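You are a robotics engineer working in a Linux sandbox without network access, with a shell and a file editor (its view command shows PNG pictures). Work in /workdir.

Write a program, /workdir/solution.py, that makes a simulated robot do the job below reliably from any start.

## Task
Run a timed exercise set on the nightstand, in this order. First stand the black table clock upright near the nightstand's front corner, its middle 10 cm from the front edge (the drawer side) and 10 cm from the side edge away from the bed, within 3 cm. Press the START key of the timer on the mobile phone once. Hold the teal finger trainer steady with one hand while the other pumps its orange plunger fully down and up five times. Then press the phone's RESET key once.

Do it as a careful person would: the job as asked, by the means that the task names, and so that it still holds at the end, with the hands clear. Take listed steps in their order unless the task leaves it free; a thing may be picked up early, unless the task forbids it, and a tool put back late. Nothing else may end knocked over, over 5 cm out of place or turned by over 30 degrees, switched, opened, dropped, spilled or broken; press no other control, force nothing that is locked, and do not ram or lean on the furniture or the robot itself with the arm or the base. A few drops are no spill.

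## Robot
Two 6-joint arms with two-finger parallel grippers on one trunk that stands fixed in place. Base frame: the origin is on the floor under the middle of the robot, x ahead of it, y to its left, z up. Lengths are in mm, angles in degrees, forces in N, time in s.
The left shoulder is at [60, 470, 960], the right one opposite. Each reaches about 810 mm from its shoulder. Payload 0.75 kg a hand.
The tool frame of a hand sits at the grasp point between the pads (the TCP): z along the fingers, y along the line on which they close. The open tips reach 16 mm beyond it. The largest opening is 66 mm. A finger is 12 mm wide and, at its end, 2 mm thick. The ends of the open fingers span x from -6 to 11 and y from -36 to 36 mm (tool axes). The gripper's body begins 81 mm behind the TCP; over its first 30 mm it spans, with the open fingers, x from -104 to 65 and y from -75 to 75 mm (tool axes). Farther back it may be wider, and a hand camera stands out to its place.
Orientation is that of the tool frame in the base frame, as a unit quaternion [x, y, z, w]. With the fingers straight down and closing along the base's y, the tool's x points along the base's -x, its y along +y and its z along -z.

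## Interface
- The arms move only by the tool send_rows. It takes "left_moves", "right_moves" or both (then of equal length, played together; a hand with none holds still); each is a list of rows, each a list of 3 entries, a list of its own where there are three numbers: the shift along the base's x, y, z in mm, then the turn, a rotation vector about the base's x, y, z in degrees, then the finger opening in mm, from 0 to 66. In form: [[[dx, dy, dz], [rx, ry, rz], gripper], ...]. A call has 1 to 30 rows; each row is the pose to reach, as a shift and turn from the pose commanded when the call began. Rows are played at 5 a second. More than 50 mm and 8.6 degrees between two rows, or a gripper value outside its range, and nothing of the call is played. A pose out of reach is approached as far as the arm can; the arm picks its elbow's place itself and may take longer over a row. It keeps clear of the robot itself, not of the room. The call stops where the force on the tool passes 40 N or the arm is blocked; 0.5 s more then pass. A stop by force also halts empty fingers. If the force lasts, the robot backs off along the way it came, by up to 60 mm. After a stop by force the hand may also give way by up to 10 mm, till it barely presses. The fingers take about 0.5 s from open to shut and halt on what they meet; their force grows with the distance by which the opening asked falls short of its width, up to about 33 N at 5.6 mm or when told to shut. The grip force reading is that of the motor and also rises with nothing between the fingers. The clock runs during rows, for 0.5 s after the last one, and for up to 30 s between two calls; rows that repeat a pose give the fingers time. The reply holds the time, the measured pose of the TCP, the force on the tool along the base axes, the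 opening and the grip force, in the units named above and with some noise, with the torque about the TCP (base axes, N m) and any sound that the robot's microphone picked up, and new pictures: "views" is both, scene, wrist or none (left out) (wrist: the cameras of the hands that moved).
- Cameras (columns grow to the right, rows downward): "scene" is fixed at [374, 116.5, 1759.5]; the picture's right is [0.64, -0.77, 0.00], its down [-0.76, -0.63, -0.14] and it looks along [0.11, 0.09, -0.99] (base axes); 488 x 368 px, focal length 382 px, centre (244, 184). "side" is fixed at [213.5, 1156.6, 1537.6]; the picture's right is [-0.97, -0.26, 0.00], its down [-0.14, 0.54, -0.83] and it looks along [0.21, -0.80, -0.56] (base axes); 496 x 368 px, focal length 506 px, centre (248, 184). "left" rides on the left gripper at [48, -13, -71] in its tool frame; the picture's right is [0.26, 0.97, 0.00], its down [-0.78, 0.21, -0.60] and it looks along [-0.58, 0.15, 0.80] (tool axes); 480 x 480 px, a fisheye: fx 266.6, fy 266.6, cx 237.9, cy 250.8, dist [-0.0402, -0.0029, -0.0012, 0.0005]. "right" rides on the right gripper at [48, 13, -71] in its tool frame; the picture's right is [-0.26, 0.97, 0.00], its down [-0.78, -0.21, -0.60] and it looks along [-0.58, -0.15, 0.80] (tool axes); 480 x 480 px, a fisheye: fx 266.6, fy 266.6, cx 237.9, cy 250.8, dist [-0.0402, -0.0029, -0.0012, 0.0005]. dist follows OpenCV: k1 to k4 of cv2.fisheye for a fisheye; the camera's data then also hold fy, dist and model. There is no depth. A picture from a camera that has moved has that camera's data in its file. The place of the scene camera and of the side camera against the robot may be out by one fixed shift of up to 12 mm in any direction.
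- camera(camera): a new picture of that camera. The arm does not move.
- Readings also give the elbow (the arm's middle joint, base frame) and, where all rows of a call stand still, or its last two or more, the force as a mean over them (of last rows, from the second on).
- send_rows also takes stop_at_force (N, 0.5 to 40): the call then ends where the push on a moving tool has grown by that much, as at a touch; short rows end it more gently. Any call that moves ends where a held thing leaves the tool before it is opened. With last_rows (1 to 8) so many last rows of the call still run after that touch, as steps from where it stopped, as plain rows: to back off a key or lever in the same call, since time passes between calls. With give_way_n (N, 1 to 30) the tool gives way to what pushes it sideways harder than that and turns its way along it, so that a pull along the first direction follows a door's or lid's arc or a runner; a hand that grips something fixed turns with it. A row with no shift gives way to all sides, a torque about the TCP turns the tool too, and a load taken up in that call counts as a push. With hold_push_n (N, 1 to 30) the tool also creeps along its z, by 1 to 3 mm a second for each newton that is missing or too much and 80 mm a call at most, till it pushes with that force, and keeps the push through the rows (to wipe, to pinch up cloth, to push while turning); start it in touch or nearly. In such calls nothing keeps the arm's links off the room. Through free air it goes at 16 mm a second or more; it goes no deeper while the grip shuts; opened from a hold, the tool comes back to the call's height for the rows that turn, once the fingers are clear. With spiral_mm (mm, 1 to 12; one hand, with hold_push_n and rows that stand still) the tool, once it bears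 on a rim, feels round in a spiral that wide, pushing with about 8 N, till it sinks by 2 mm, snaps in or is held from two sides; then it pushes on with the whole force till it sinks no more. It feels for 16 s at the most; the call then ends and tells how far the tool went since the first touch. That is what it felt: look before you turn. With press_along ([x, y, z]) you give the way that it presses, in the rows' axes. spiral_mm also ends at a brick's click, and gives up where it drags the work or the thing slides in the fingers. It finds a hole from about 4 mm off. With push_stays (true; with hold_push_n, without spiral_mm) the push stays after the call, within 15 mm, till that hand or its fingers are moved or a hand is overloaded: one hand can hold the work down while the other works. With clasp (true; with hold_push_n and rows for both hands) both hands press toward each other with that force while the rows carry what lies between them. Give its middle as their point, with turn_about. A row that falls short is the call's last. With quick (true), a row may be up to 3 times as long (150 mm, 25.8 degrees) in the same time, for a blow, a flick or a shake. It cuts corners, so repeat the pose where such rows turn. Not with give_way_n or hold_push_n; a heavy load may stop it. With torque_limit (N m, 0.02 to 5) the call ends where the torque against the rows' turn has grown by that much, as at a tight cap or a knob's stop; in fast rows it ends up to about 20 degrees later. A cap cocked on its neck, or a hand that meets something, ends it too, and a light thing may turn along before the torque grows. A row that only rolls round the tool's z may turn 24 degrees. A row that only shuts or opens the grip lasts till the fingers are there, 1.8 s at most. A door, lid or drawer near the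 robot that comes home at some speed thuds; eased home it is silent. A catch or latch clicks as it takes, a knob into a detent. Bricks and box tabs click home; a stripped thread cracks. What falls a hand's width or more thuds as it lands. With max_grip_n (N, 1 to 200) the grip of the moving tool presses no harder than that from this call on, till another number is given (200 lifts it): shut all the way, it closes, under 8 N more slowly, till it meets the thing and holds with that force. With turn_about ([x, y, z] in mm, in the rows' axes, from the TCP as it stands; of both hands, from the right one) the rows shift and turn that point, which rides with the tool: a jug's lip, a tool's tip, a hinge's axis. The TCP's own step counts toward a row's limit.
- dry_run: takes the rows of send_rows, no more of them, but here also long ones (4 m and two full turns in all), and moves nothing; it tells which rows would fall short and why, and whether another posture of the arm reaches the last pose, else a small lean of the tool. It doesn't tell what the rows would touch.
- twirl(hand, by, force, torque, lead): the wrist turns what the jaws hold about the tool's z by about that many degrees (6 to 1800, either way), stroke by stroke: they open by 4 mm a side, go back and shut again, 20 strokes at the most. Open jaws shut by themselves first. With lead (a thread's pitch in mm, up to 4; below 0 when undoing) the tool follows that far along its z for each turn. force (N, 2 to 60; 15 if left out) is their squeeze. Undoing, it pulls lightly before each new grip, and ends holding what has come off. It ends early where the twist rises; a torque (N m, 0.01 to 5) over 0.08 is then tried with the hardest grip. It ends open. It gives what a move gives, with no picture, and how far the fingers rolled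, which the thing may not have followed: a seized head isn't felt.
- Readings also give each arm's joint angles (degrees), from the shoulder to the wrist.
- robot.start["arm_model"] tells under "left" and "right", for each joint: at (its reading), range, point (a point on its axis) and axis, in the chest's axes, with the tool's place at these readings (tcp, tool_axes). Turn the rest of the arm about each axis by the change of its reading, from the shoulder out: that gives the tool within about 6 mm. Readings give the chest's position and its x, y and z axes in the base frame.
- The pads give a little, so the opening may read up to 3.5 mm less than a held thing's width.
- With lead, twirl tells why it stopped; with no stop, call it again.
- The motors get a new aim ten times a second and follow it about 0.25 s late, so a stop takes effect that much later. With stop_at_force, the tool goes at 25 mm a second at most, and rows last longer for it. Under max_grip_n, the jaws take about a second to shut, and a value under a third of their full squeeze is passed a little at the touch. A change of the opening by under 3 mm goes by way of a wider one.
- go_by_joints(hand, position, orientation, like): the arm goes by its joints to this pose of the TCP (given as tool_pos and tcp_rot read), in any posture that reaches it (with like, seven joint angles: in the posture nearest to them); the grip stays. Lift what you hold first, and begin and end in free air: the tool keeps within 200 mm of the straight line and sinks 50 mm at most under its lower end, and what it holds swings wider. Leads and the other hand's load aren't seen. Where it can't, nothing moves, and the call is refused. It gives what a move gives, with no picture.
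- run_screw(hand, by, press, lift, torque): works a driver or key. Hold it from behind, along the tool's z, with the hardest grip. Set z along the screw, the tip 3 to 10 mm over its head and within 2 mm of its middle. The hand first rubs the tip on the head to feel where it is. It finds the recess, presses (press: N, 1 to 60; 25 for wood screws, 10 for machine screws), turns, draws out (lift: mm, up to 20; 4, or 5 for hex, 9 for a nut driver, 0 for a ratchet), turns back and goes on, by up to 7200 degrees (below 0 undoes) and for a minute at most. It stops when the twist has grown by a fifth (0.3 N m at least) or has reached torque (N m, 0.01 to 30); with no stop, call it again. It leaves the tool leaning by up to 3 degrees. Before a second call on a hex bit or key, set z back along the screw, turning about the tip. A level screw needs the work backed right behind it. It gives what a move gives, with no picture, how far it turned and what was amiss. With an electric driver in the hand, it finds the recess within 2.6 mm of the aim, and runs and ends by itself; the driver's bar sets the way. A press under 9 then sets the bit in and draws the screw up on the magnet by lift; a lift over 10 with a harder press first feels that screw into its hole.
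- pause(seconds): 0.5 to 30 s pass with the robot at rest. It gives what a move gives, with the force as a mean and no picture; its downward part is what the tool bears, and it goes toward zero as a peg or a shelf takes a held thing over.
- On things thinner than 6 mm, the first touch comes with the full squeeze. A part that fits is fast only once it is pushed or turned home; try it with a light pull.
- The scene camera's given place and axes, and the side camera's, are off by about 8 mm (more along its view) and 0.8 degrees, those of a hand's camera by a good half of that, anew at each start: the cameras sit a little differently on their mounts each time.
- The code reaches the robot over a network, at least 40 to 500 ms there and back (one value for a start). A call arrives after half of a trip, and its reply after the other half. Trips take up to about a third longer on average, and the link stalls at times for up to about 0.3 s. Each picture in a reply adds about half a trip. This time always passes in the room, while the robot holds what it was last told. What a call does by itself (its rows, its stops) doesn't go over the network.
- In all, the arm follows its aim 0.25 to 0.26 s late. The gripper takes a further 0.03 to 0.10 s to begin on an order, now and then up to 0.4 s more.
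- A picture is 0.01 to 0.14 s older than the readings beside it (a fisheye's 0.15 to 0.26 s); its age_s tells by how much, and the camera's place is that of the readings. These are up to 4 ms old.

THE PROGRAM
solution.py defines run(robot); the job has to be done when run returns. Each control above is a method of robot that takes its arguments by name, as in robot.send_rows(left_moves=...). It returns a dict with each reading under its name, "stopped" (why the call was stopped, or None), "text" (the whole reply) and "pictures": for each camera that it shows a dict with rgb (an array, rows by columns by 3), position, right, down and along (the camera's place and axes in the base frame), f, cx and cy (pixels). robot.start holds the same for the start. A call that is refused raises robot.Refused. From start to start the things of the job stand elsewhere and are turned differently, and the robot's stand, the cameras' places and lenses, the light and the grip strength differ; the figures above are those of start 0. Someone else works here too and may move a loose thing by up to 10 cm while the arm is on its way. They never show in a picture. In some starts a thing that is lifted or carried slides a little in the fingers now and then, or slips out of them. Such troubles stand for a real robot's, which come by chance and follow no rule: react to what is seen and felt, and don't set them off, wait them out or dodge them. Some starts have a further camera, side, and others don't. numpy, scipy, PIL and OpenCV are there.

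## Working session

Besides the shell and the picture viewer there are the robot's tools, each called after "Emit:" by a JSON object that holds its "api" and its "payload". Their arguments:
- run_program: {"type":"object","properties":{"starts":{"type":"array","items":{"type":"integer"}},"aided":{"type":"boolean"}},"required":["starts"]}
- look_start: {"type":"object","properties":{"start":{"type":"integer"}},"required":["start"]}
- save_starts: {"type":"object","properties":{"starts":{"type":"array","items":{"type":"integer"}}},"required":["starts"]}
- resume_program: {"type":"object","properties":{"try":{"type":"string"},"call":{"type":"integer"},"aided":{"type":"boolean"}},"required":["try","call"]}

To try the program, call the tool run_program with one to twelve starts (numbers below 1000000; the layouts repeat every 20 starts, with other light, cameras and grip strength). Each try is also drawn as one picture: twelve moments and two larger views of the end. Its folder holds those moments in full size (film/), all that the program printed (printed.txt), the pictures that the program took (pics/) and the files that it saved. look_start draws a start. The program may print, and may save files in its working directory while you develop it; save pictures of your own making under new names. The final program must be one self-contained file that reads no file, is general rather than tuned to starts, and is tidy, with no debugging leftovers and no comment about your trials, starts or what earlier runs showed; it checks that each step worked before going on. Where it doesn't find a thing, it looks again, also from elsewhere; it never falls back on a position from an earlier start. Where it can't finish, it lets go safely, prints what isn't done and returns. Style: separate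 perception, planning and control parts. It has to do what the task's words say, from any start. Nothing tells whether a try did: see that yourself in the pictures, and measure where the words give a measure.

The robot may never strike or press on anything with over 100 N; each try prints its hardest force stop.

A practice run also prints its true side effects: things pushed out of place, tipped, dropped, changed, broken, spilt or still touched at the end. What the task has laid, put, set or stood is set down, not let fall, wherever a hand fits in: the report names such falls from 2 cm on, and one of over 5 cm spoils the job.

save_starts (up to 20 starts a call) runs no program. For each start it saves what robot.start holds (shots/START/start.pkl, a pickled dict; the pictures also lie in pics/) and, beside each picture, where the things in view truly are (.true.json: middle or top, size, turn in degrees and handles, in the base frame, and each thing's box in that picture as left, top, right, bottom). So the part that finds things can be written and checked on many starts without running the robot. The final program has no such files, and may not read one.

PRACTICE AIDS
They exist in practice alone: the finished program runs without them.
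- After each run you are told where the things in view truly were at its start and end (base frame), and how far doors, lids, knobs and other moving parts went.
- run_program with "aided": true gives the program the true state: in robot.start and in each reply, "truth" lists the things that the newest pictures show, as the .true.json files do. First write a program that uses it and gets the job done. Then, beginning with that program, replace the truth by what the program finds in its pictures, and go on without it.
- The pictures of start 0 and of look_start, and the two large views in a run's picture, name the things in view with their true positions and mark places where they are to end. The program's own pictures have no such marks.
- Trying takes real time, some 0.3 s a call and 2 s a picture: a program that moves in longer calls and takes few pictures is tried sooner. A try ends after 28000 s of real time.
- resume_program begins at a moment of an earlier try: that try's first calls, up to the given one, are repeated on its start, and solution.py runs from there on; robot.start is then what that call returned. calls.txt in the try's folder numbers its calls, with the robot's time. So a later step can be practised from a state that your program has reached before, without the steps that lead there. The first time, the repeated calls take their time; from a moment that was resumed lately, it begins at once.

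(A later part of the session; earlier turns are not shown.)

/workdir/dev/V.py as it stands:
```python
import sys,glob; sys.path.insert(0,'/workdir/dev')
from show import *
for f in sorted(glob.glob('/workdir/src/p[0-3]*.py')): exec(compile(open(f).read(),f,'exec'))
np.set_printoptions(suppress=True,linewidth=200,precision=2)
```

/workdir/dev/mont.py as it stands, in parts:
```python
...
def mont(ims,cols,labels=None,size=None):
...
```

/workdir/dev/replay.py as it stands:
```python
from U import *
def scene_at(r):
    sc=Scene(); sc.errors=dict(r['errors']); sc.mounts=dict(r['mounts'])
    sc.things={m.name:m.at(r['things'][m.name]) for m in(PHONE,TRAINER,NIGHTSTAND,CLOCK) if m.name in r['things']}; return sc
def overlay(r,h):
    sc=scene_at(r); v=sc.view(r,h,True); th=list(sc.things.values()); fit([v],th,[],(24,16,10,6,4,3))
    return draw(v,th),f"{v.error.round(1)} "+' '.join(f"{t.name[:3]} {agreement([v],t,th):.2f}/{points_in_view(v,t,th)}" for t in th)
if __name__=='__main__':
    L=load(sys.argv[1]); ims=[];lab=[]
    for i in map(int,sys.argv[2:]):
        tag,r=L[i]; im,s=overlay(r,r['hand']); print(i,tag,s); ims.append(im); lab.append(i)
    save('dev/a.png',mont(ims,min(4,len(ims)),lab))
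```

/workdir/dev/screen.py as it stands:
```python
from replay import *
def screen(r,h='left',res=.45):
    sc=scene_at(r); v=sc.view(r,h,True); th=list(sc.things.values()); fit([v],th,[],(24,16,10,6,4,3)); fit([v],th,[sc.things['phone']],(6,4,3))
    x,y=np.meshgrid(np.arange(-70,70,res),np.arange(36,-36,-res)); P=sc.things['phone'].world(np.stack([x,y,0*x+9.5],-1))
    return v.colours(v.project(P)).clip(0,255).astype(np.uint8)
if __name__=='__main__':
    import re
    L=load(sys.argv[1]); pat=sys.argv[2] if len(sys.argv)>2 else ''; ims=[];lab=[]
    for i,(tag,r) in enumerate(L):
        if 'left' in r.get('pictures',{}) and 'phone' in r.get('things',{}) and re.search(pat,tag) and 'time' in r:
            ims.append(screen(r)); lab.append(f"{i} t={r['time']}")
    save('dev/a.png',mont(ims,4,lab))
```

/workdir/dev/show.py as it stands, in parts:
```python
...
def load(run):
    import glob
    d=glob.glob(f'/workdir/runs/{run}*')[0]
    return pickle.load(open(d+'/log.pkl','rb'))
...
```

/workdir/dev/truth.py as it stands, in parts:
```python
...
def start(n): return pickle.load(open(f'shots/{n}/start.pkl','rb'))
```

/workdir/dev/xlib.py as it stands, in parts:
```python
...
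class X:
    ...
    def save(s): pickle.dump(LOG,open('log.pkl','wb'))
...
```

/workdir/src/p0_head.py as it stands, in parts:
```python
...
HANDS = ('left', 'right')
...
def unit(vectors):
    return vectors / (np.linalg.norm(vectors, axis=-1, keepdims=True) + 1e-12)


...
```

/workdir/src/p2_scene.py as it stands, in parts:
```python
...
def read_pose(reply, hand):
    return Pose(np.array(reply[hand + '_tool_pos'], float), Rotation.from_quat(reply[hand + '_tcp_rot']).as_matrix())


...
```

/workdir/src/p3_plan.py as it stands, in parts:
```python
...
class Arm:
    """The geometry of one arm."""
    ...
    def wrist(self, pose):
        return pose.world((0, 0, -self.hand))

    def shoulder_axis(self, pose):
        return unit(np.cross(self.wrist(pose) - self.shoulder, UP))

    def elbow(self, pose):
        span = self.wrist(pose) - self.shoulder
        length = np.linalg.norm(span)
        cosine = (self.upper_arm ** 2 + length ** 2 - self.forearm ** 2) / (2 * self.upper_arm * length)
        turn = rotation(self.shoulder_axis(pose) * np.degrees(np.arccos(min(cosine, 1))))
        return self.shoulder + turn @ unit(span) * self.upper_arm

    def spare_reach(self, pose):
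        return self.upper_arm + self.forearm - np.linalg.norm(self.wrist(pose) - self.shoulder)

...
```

View /workdir/runs/010_start0/film.png

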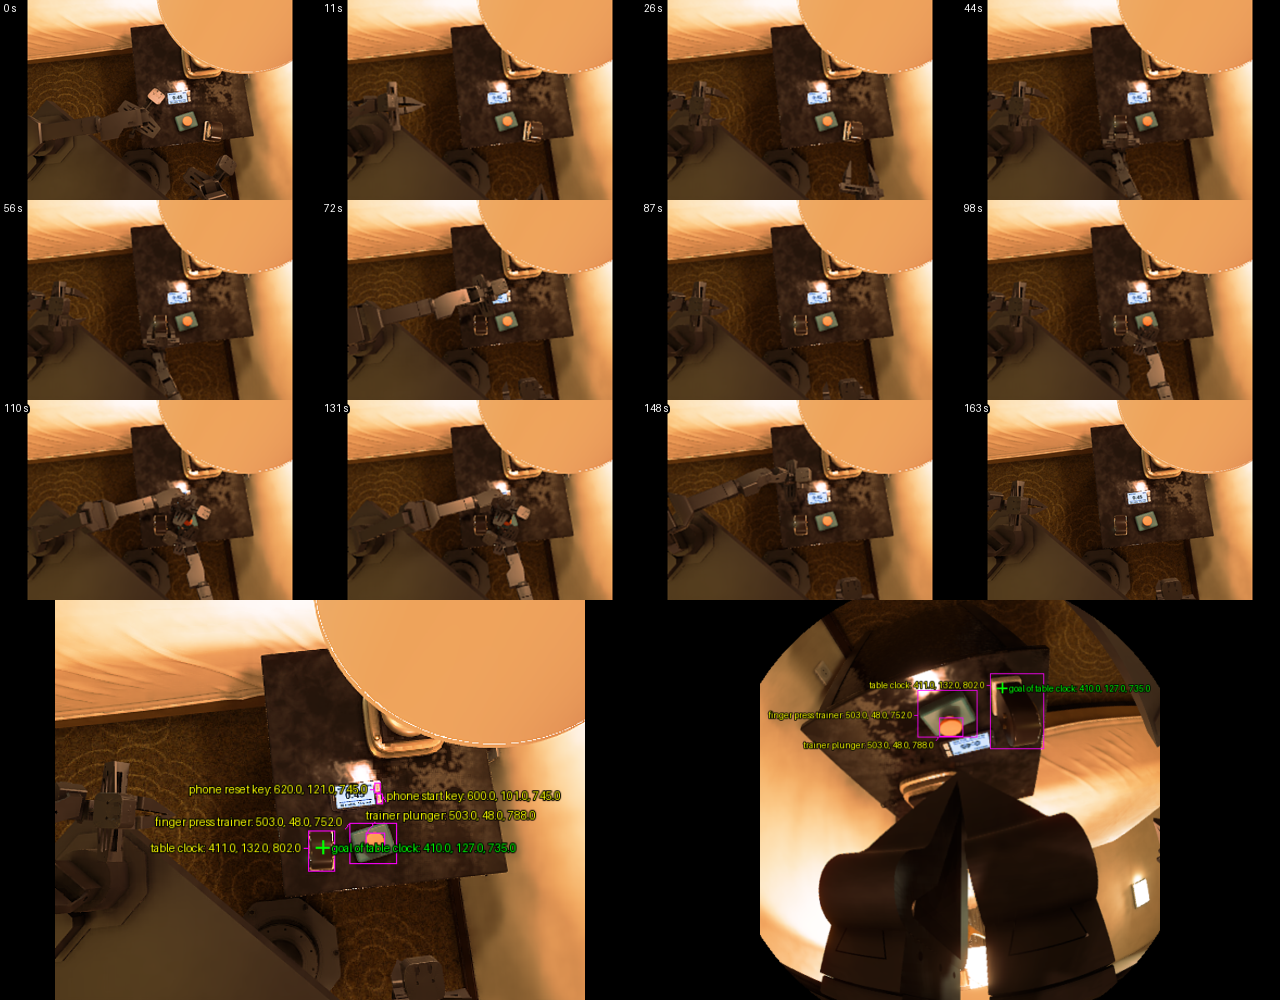

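```bash
cd /workdir && cat > dev/t.py <<'E'
from U import *
import re
for d in sorted(glob.glob('runs/*')):
    try: L=pickle.load(open(d+'/log.pkl','rb'))
    except Exception as e: continue
    n=0
    for i,(tag,r) in enumerate(L):
        if 'text' in r and (r.get('stopped') or 'reach' in r['text']):
            n+=1
            if n>2: break
            extra=[l for l in r['text'].split('\n') if not re.match(r'(time|left_|right_|chest|left joints|right joints)',l)]
            kw=r.get('kw',{})
            if 'stop_at_force' in kw or 'hold_push_n' in kw: continue
            h='left' if 'left_moves' in kw else 'right'
            rows=kw.get(h+'_moves',[])
            print(d[5:],i,tag[-30:],r['stopped'],extra,r[h+'_joint angles'],r[h+'_contact_force'],len(rows),np.round(rows[-1][0]) if rows else '', 'prev',L[i-1][1].get(h+'_joint angles'))
E
python dev/t.py | cut -c1-700
```

```text
004_start0 21 k-30 stopped in row 1 (left hand): the force on the tool passed its limit at 40 N (the readings are from after the stop); the commanded pose is now the measured one ['stops so far: 1, the hardest at 40 N', 'stopped in row 1 (left hand): the force on the tool passed its limit at 40 N (the readings are from after the stop); the commanded pose is now the measured one'] [53.1, 22.5, 0.0, 66.8, 0.2, 91.5, 53.0] [5.7, 7.0, 4.8] 0  prev [53.1, 22.5, 0.0, 66.8, 0.2, 91.6, 53.0]
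004_start0 46 p-70 stopped in row 1 (left hand): the force on the tool passed its limit at 40 N (the readings are from after the stop); the commanded pose is now the measured one ['stops so far: 2, the hardest at 40 N', 'stopped in row 1 (left hand): the force on the tool passed its limit at 40 N (the readings are from after the stop); the commanded pose is now the measured one'] [53.1, 22.4, 0.0, 67.0, 0.2, 91.4, 53.0] [3.9, 5.2, 2.8] 0  prev [53.1, 22.4, 0.0, 67.0, 0.2, 91.4, 53.0]
013_start0 55 _run/exp/trials/hover/steer stopped in row 3 (left hand): the force on the tool passed its limit at 40 N (the readings are from after the stop); the commanded pose is now the measured one ['stops so far: 1, the hardest at 40 N', 'stopped in row 3 (left hand): the force on the tool passed its limit at 40 N (the readings are from after the stop); the commanded pose is now the measured one'] [34.0, 68.9, 0.0, 24.9, 1.5, 65.9, -0.5] [15.7, -9.6, -0.5] 3 [ 4. -2.  0.] prev [34.0, 68.7, 0.0, 27.3, 1.5, 64.7, -0.5]
014_start0 130 n/exp/safe/trials/hover/travel None ["left hand out of reach, approached as far as the arm can: row 10 (row 10: the arm can't take that pose from this posture; short by 22.0 mm and 4.0 degrees)"] [34.1, 7.5, 0.0, 118.2, 19.7, 1.9, -18.8] [13.7, -8.6, -3.9] 12 [-163.  110.  139.] prev [33.9, 57.8, 0.0, 51.5, 2.2, 41.6, -1.4]
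014_start0 131 _run/exp/safe/trials/hover None ["left hand out of reach, approached as far as the arm can: row 1 (row 1: the arm can't take that pose from this posture; short by 8.0 mm and 0.0 degrees)"] [34.3, 10.0, 0.0, 116.1, 23.0, 0.5, -22.0] [-10.2, 6.2, 3.9] 10 [ 150.  -96. -169.] prev [34.1, 7.5, 0.0, 118.2, 19.7, 1.9, -18.8]
015_start0 167 _run/exp/safe/trials None ["left hand out of reach, approached as far as the arm can: row 2 (row 2: the arm can't take that pose from this posture; short by 3.0 mm and 6.0 degrees)"] [33.8, 49.3, 0.0, 80.2, -27.4, -1.9, 20.3] [2.4, 0.3, -8.2] 8 [ -1. -10.  17.] prev [33.9, 49.6, 0.0, 81.0, -5.6, -5.0, 5.7]
015_start0 250 _run/exp/safe/trials None ["left hand out of reach, approached as far as the arm can: row 1 (row 1: the arm can't take that pose from this posture; short by 1.0 mm and 6.0 degrees)"] [34.2, 50.9, 0.0, 78.8, -52.1, -1.2, 46.0] [8.1, -7.4, -13.3] 13 [ 4.  1. 19.] prev [34.2, 50.9, 0.0, 78.9, -52.7, -1.3, 45.7]
018_start0 5 _run/exp/safe/trials/press stopped in row 3 (left hand): the force on the tool passed its limit at 40 N (the readings are from after the stop); the commanded pose is now the measured one ['heard: click, click, click, click', 'stops so far: 1, the hardest at 40 N', 'stopped in row 3 (left hand): the force on the tool passed its limit at 40 N (the readings are from after the stop); the commanded pose is now the measured one'] [33.9, 56.6, 0.0, 61.1, 1.8, 30.4, -0.9] [8.0, -5.3, -0.4] 3 [ -8.   5. -33.] prev [33.9, 54.3, 0.0, 60.9, 1.8, 30.5, -0.9]
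```

```bash
cd /workdir && python dev/tplan.py; python - <<'E'
import pickle
s=pickle.load(open('/workdir/shots/0/start.pkl','rb'))
m=s['arm_model']['left']
for k,v in m.items(): print(k,v)
E
```

```text
0 pick h31(-9) t62 r0 sp157 b21 | put h40(-20) t62 r-0 sp69 b23 off 0 | key h-34(-0) t31 r-0 sp54 b32 c17
    hold [22. 33.] h66(21) t55 r25 sp94 b22 c13 | pump h-44(-0) t15 r-25 sp39 b58 c14 mutual 11  T 0.3 0.1 1.5
1 pick h31(-14) t68 r0 sp91 b22 | put h44(-20) t68 r0 sp62 b26 off 0 | key h-33(-0) t23 r0 sp76 b36 c27
    hold [22. 33.] h91(41) t39 r50 sp80 b41 c12 | pump h-89(-40) t31 r0 sp116 b39 c1 mutual 12  T 0.3 0.2 1.9
2 pick h31(-11) t68 r0 sp157 b30 | put h44(-20) t68 r0 sp62 b26 off 0 | key h-33(-0) t23 r0 sp76 b36 c24
    hold [22. 33.] h37(-21) t47 r-50 sp108 b20 c14 | pump h-107(-60) t23 r-25 sp77 b57 c14 mutual 13  T 0.3 0.2 1.8
3 pick h31(-8) t41 r0 sp96 b20 | put h31(-30) t41 r0 sp66 b38 off 0 | key h-39(0) t31 r-0 sp62 b30 c17
    hold [22. 33.] h33(-21) t55 r-50 sp160 b26 c15 | pump h-69(-21) t23 r-50 sp57 b47 c9 mutual 16  T 0.3 0.1 2.0
4 pick h31(-12) t68 r0 sp154 b30 | put h44(-20) t68 r0 sp62 b26 off 0 | key h-33(-0) t23 r0 sp76 b36 c27
    hold [22. 33.] h36(-21) t39 r-50 sp95 b25 c11 | pump h-107(-61) t31 r-50 sp67 b58 c25 mutual 15  T 0.3 0.2 1.8
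5 pick h31(-7) t68 r0 sp92 b18 | put h49(-10) t68 r-0 sp39 b13 off 0 | key h-30(0) t39 r0 sp67 b19 c11
    hold [ 22. -33.] h87(41) t47 r25 sp60 b42 c13 | pump h-64(-19) t23 r50 sp68 b44 c5 mutual 16  T 0.2 0.1 1.6
6 pick h31(-18) t68 r0 sp166 b35 | put h47(-20) t68 r0 sp45 b25 off 0 | key h-32(0) t23 r0 sp125 b28 c28
    hold [-22.  33.] h77(21) t47 r50 sp115 b20 c14 | pump h-88(-40) t23 r0 sp150 b38 c7 mutual 14  T 0.2 0.2 1.7
7 pick h31(-12) t68 r0 sp97 b22 | put h44(-20) t68 r0 sp62 b26 off 0 | key h-33(-0) t23 r0 sp76 b36 c24
    hold [22. 33.] h90(40) t55 r0 sp69 b42 c12 | pump h-46(-0) t23 r-25 sp108 b35 c13 mutual 14  T 0.2 0.2 1.7
8 pick h31(-11) t68 r0 sp137 b27 | put h44(-20) t68 r0 sp62 b26 off 0 | key h-33(-0) t23 r0 sp76 b36 c24
    hold [-22. -33.] h36(-21) t47 r-50 sp88 b22 c12 | pump h-106(-60) t31 r-25 sp74 b56 c19 mutual 14  T 0.3 0.2 1.7
9 pick h31(-9) t62 r0 sp145 b20 | put h40(-20) t62 r-0 sp69 b23 off 0 | key h-34(-0) t31 r-0 sp54 b32 c30
    hold [-22.  33.] h87(41) t39 r50 sp83 b40 c13 | pump h-88(-40) t31 r0 sp66 b46 c-4 mutual 14  T 0.3 0.1 1.9
10 pick h31(-11) t68 r0 sp115 b24 | put h44(-20) t68 r0 sp62 b26 off 0 | key h-33(-0) t23 r0 sp76 b36 c27
    hold [-22. -33.] h38(-21) t47 r-50 sp125 b20 c14 | pump h-108(-60) t23 r-25 sp86 b55 c11 mutual 15  T 0.3 0.2 1.8
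11 pick h31(-16) t68 r0 sp109 b27 | put h47(-20) t68 r0 sp45 b25 off 0 | key h-32(0) t23 r0 sp125 b28 c33
    hold [22. 33.] h40(-21) t39 r-50 sp95 b24 c11 | pump h-108(-61) t31 r-50 sp121 b51 c21 mutual 17  T 0.3 0.2 1.8
12 pick h31(-14) t68 r0 sp142 b29 | put h44(-20) t68 r0 sp62 b26 off 0 | key h-33(-0) t23 r0 sp76 b36 c24
    hold [22. 33.] h51(1) t39 r50 sp84 b18 c9 | pump h-104(-60) t31 r-25 sp86 b55 c7 mutual 22  T 0.2 0.2 1.5
13 pick h31(-16) t68 r0 sp106 b26 | put h47(-20) t68 r0 sp45 b25 off 0 | key h-32(0) t23 r0 sp125 b28 c24
    hold [-22. -33.] h74(21) t47 r50 sp65 b24 c14 | pump h-62(-20) t23 r0 sp148 b32 c17 mutual 19  T 0.3 0.2 1.3
14 pick h31(-11) t68 r-0 sp171 b32 | put h44(-20) t68 r0 sp62 b26 off 0 | key h-33(-0) t23 r0 sp76 b36 c18
    hold [ 22. -33.] h54(-1) t39 r-50 sp78 b19 c12 | pump h-103(-60) t31 r-25 sp77 b56 c15 mutual 18  T 0.3 0.2 1.4
15 pick h31(-13) t68 r-0 sp93 b22 | put h44(-20) t68 r0 sp62 b26 off 0 | key h-33(-0) t23 r0 sp76 b36 c24
    hold [ 22. -33.] h70(21) t39 r50 sp98 b24 c12 | pump h-66(-20) t31 r0 sp121 b28 c13 mutual 16  T 0.2 0.2 1.7
16 pick h31(-8) t62 r0 sp161 b21 | put h40(-20) t62 r-0 sp69 b23 off 0 | key h-34(-0) t31 r-0 sp54 b32 c30
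    hold [ 22. -33.] h85(41) t39 r50 sp113 b37 c12 | pump h-50(0) t31 r0 sp66 b33 c22 mutual 16  T 0.3 0.1 1.9
17 pick h31(-14) t68 r-0 sp132 b28 | put h44(-20) t68 r0 sp62 b26 off 0 | key h-33(-0) t23 r0 sp76 b36 c18
    hold [22. 33.] h56(-1) t39 r-50 sp58 b23 c10 | pump h-102(-60) t31 r-25 sp88 b54 c3 mutual 16  T 0.3 0.2 1.4
18 pick h31(-7) t62 r0 sp154 b20 | put h40(-20) t62 r-0 sp69 b23 off 0 | key h-34(-0) t31 r0 sp54 b32 c17
    hold [ 22. -33.] h67(21) t55 r25 sp95 b22 c14 | pump h-22(20) t23 r-25 sp63 b45 c-1 mutual 14  T 0.3 0.1 1.4
19 pick h31(-12) t44 r0 sp109 b17 | put h45(-20) t44 r0 sp69 b28 off 0 | key h-38(0) t23 r0 sp84 b35 c24
    hold [-22. -33.] h89(41) t39 r50 sp93 b39 c12 | pump h-50(-0) t31 r-0 sp122 b23 c12 mutual 14  T 0.3 0.2 2.1
at [41.56, 12.07, 0.0, 88.32, 0.01, 80.27, 41.45]
range [[-175.0, 175.0], [-104.0, 70.0], [0.0, 0.0], [2.0, 178.0], [-175.0, 175.0], [-105.0, 126.0], [-175.0, 175.0]]
point [[60.0, 470.0, -48.0], [60.0, 470.0, 0.0], [60.0, 470.0, 0.0], [150.5, 389.8, 280.9], [297.7, 259.2, 244.9], [371.3, 194.0, 226.8], [370.4, 194.8, 122.1]]
axis [[0.0, 0.0, -1.0], [0.6634, 0.7482, 0.0], [0.0, 0.0, 0.0], [0.6634, 0.7482, 0.0], [-0.736, 0.6526, 0.1803], [0.6634, 0.7483, -0.0002], [0.0087, -0.0075, 0.9999]]
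slides [False, False, False, False, False, False, False]
tcp [369.6, 195.5, 27.1]
tool_axes [[-1.0, 0.001, 0.0079], [0.0011, 1.0, 0.0075], [-0.0079, 0.0075, -0.9999]]
```

```bash
cd /workdir && cat > dev/t.py <<'E'
from U import *
L=load('010'); arms={h:Arm(L[0][1],h) for h in HANDS}
for i in [3,6,11,12,13,15,16,17,26,28,33,34,40,41,48,49,71]:
    tag,r=L[i]; h=r['hand']; p=read_pose(r,h); a=arms[h]
    f=unit(a.wrist(p)-a.elbow(p))
    print(i,tag[-20:],r['time'],r[h+'_joint angles'],'pitch %.0f'%np.degrees(np.arcsin(np.cross(p.axes[:,2],f)@a.shoulder_axis(p))),'spare %.0f'%a.spare_reach(p), len(r['kw'][h+'_moves']))
print(a.upper_arm,a.forearm,a.hand)
for d in sorted(glob.glob('runs/00[56]*')):
    L=pickle.load(open(d+'/log.pkl','rb'))
    print(d[5:], 'maxF', max(np.linalg.norm(r[h+'_contact_force']) for t,r in L for h in HANDS if h+'_contact_force' in r).round(), [ (t,np.round(r['right_joint angles'][4:6]).tolist()) for t,r in L if t in('c130','c70') and 'right_joint angles' in r])
E
python dev/t.py
```

```text
3 brate_cameras/travel 8.8 [64.2, -3.6, 0.0, 106.3, -57.1, 51.4, 82.0] pitch 25 spare 197 11
6 look_around/travel 15.8 [56.1, 2.0, 0.0, 90.2, -4.7, 57.4, 12.3] pitch 57 spare 138 9
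11 k/grasp_clock/travel 25.9 [49.1, 9.6, 0.0, 126.2, -140.6, 25.8, 153.1] pitch -20 spare 280 8
12 ve_clock/grasp_clock 27.8 [45.1, 25.9, 0.0, 115.0, -155.3, 23.9, 163.9] pitch -22 spare 232 5
13 ve_clock/grasp_clock 30.4 [43.5, 41.2, 0.0, 95.5, -149.4, 20.2, 157.3] pitch -18 spare 157 8
15 move_clock 35.3 [43.3, 28.4, 0.0, 95.3, -124.2, 10.5, 130.8] pitch -6 spare 156 9
16 move_clock 38.3 [71.2, 30.6, 0.0, 92.6, -102.5, 26.7, 120.6] pitch -6 spare 147 11
17 move_clock 41.2 [66.6, 51.8, 0.0, 68.0, -90.8, 22.0, 104.7] pitch -0 spare 73 10
26 move_clock 56.1 [66.5, 54.6, 0.0, 66.6, -90.6, 22.0, 103.9] pitch -0 spare 69 4
28 k/look_around/travel 61.1 [56.3, 4.3, 0.0, 89.5, -3.7, 57.8, 12.6] pitch 58 spare 136 14
33 ess_key/hover/travel 72.1 [33.3, 20.7, 0.0, 88.0, 1.5, 32.7, -1.6] pitch 33 spare 131 12
34 press_key/hover 74.9 [33.8, 52.7, 0.0, 63.8, 2.4, 28.4, -2.1] pitch 28 spare 63 9
40 xercise/hover/travel 90.1 [53.2, 16.6, 0.0, 96.3, -0.2, 23.0, -48.3] pitch 23 spare 160 11
41 exercise/hover 92.7 [52.9, 48.8, 0.0, 70.3, 0.7, 20.8, -49.7] pitch 21 spare 79 8
48 xercise/hover/travel 104.0 [28.9, 39.1, 0.0, 55.8, 33.2, 71.7, -57.7] pitch 53 spare 45 13
49 exercise/hover 106.3 [34.0, 51.6, 0.0, 54.6, 34.2, 62.1, -58.1] pitch 47 spare 43 7
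71 exercise/travel 144.7 [55.7, 4.2, 0.0, 89.5, -4.6, 58.0, 12.4] pitch 58 spare 136 18
305.845810826305 299.9686150249723 199.72325853540448
005_start1 maxF 21.0 [('c130', [-28.0, 32.0]), ('c70', [-28.0, 29.0])]
005_start3 maxF 24.0 [('c130', [-21.0, 22.0]), ('c70', [-22.0, 18.0])]
005_start5 maxF 30.0 [('c130', [-16.0, 27.0]), ('c70', [-15.0, 26.0])]
005_start6 maxF 19.0 [('c130', [-42.0, 29.0]), ('c70', [-46.0, 25.0])]
006_start13 maxF 21.0 [('c130', [-32.0, 32.0]), ('c70', [-33.0, 29.0])]
006_start14 maxF 23.0 [('c130', [-32.0, 23.0]), ('c70', [-36.0, 18.0])]
006_start16 maxF 28.0 [('c130', [-26.0, 21.0]), ('c70', [-28.0, 16.0])]
006_start17 maxF 23.0 [('c130', [-34.0, 29.0]), ('c70', [-35.0, 25.0])]
006_start18 maxF 26.0 [('c130', [-22.0, 21.0]), ('c70', [-24.0, 17.0])]
006_start19 maxF 21.0 [('c130', [-31.0, 25.0]), ('c70', [-34.0, 21.0])]
006_start2 maxF 21.0 [('c130', [-31.0, 24.0]), ('c70', [-32.0, 20.0])]
006_start4 maxF 22.0 [('c130', [-31.0, 25.0]), ('c70', [-34.0, 21.0])]
006_start7 maxF 20.0 [('c130', [-26.0, 30.0]), ('c70', [-26.0, 27.0])]
006_start9 maxF 25.0 [('c130', [-26.0, 23.0]), ('c70', [-28.0, 19.0])]
```

```bash
cd /workdir && cat > dev/t.py <<'E'
from screen import *
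L=load('024'); ims=[];lab=[]
idx=[i for i,(tag,r) in enumerate(L) if 'left' in r.get('pictures',{}) and 'phone' in r.get('things',{}) and 'time' in r]
print(len(idx))
for i in idx[1:34:2][:16]:
    r=L[i][1]; ims.append(screen(r)); lab.append(f"{i} t={r['time']}")
save('dev/a.png',mont(ims,4,lab))
E
python dev/t.py
```

```text
91
```

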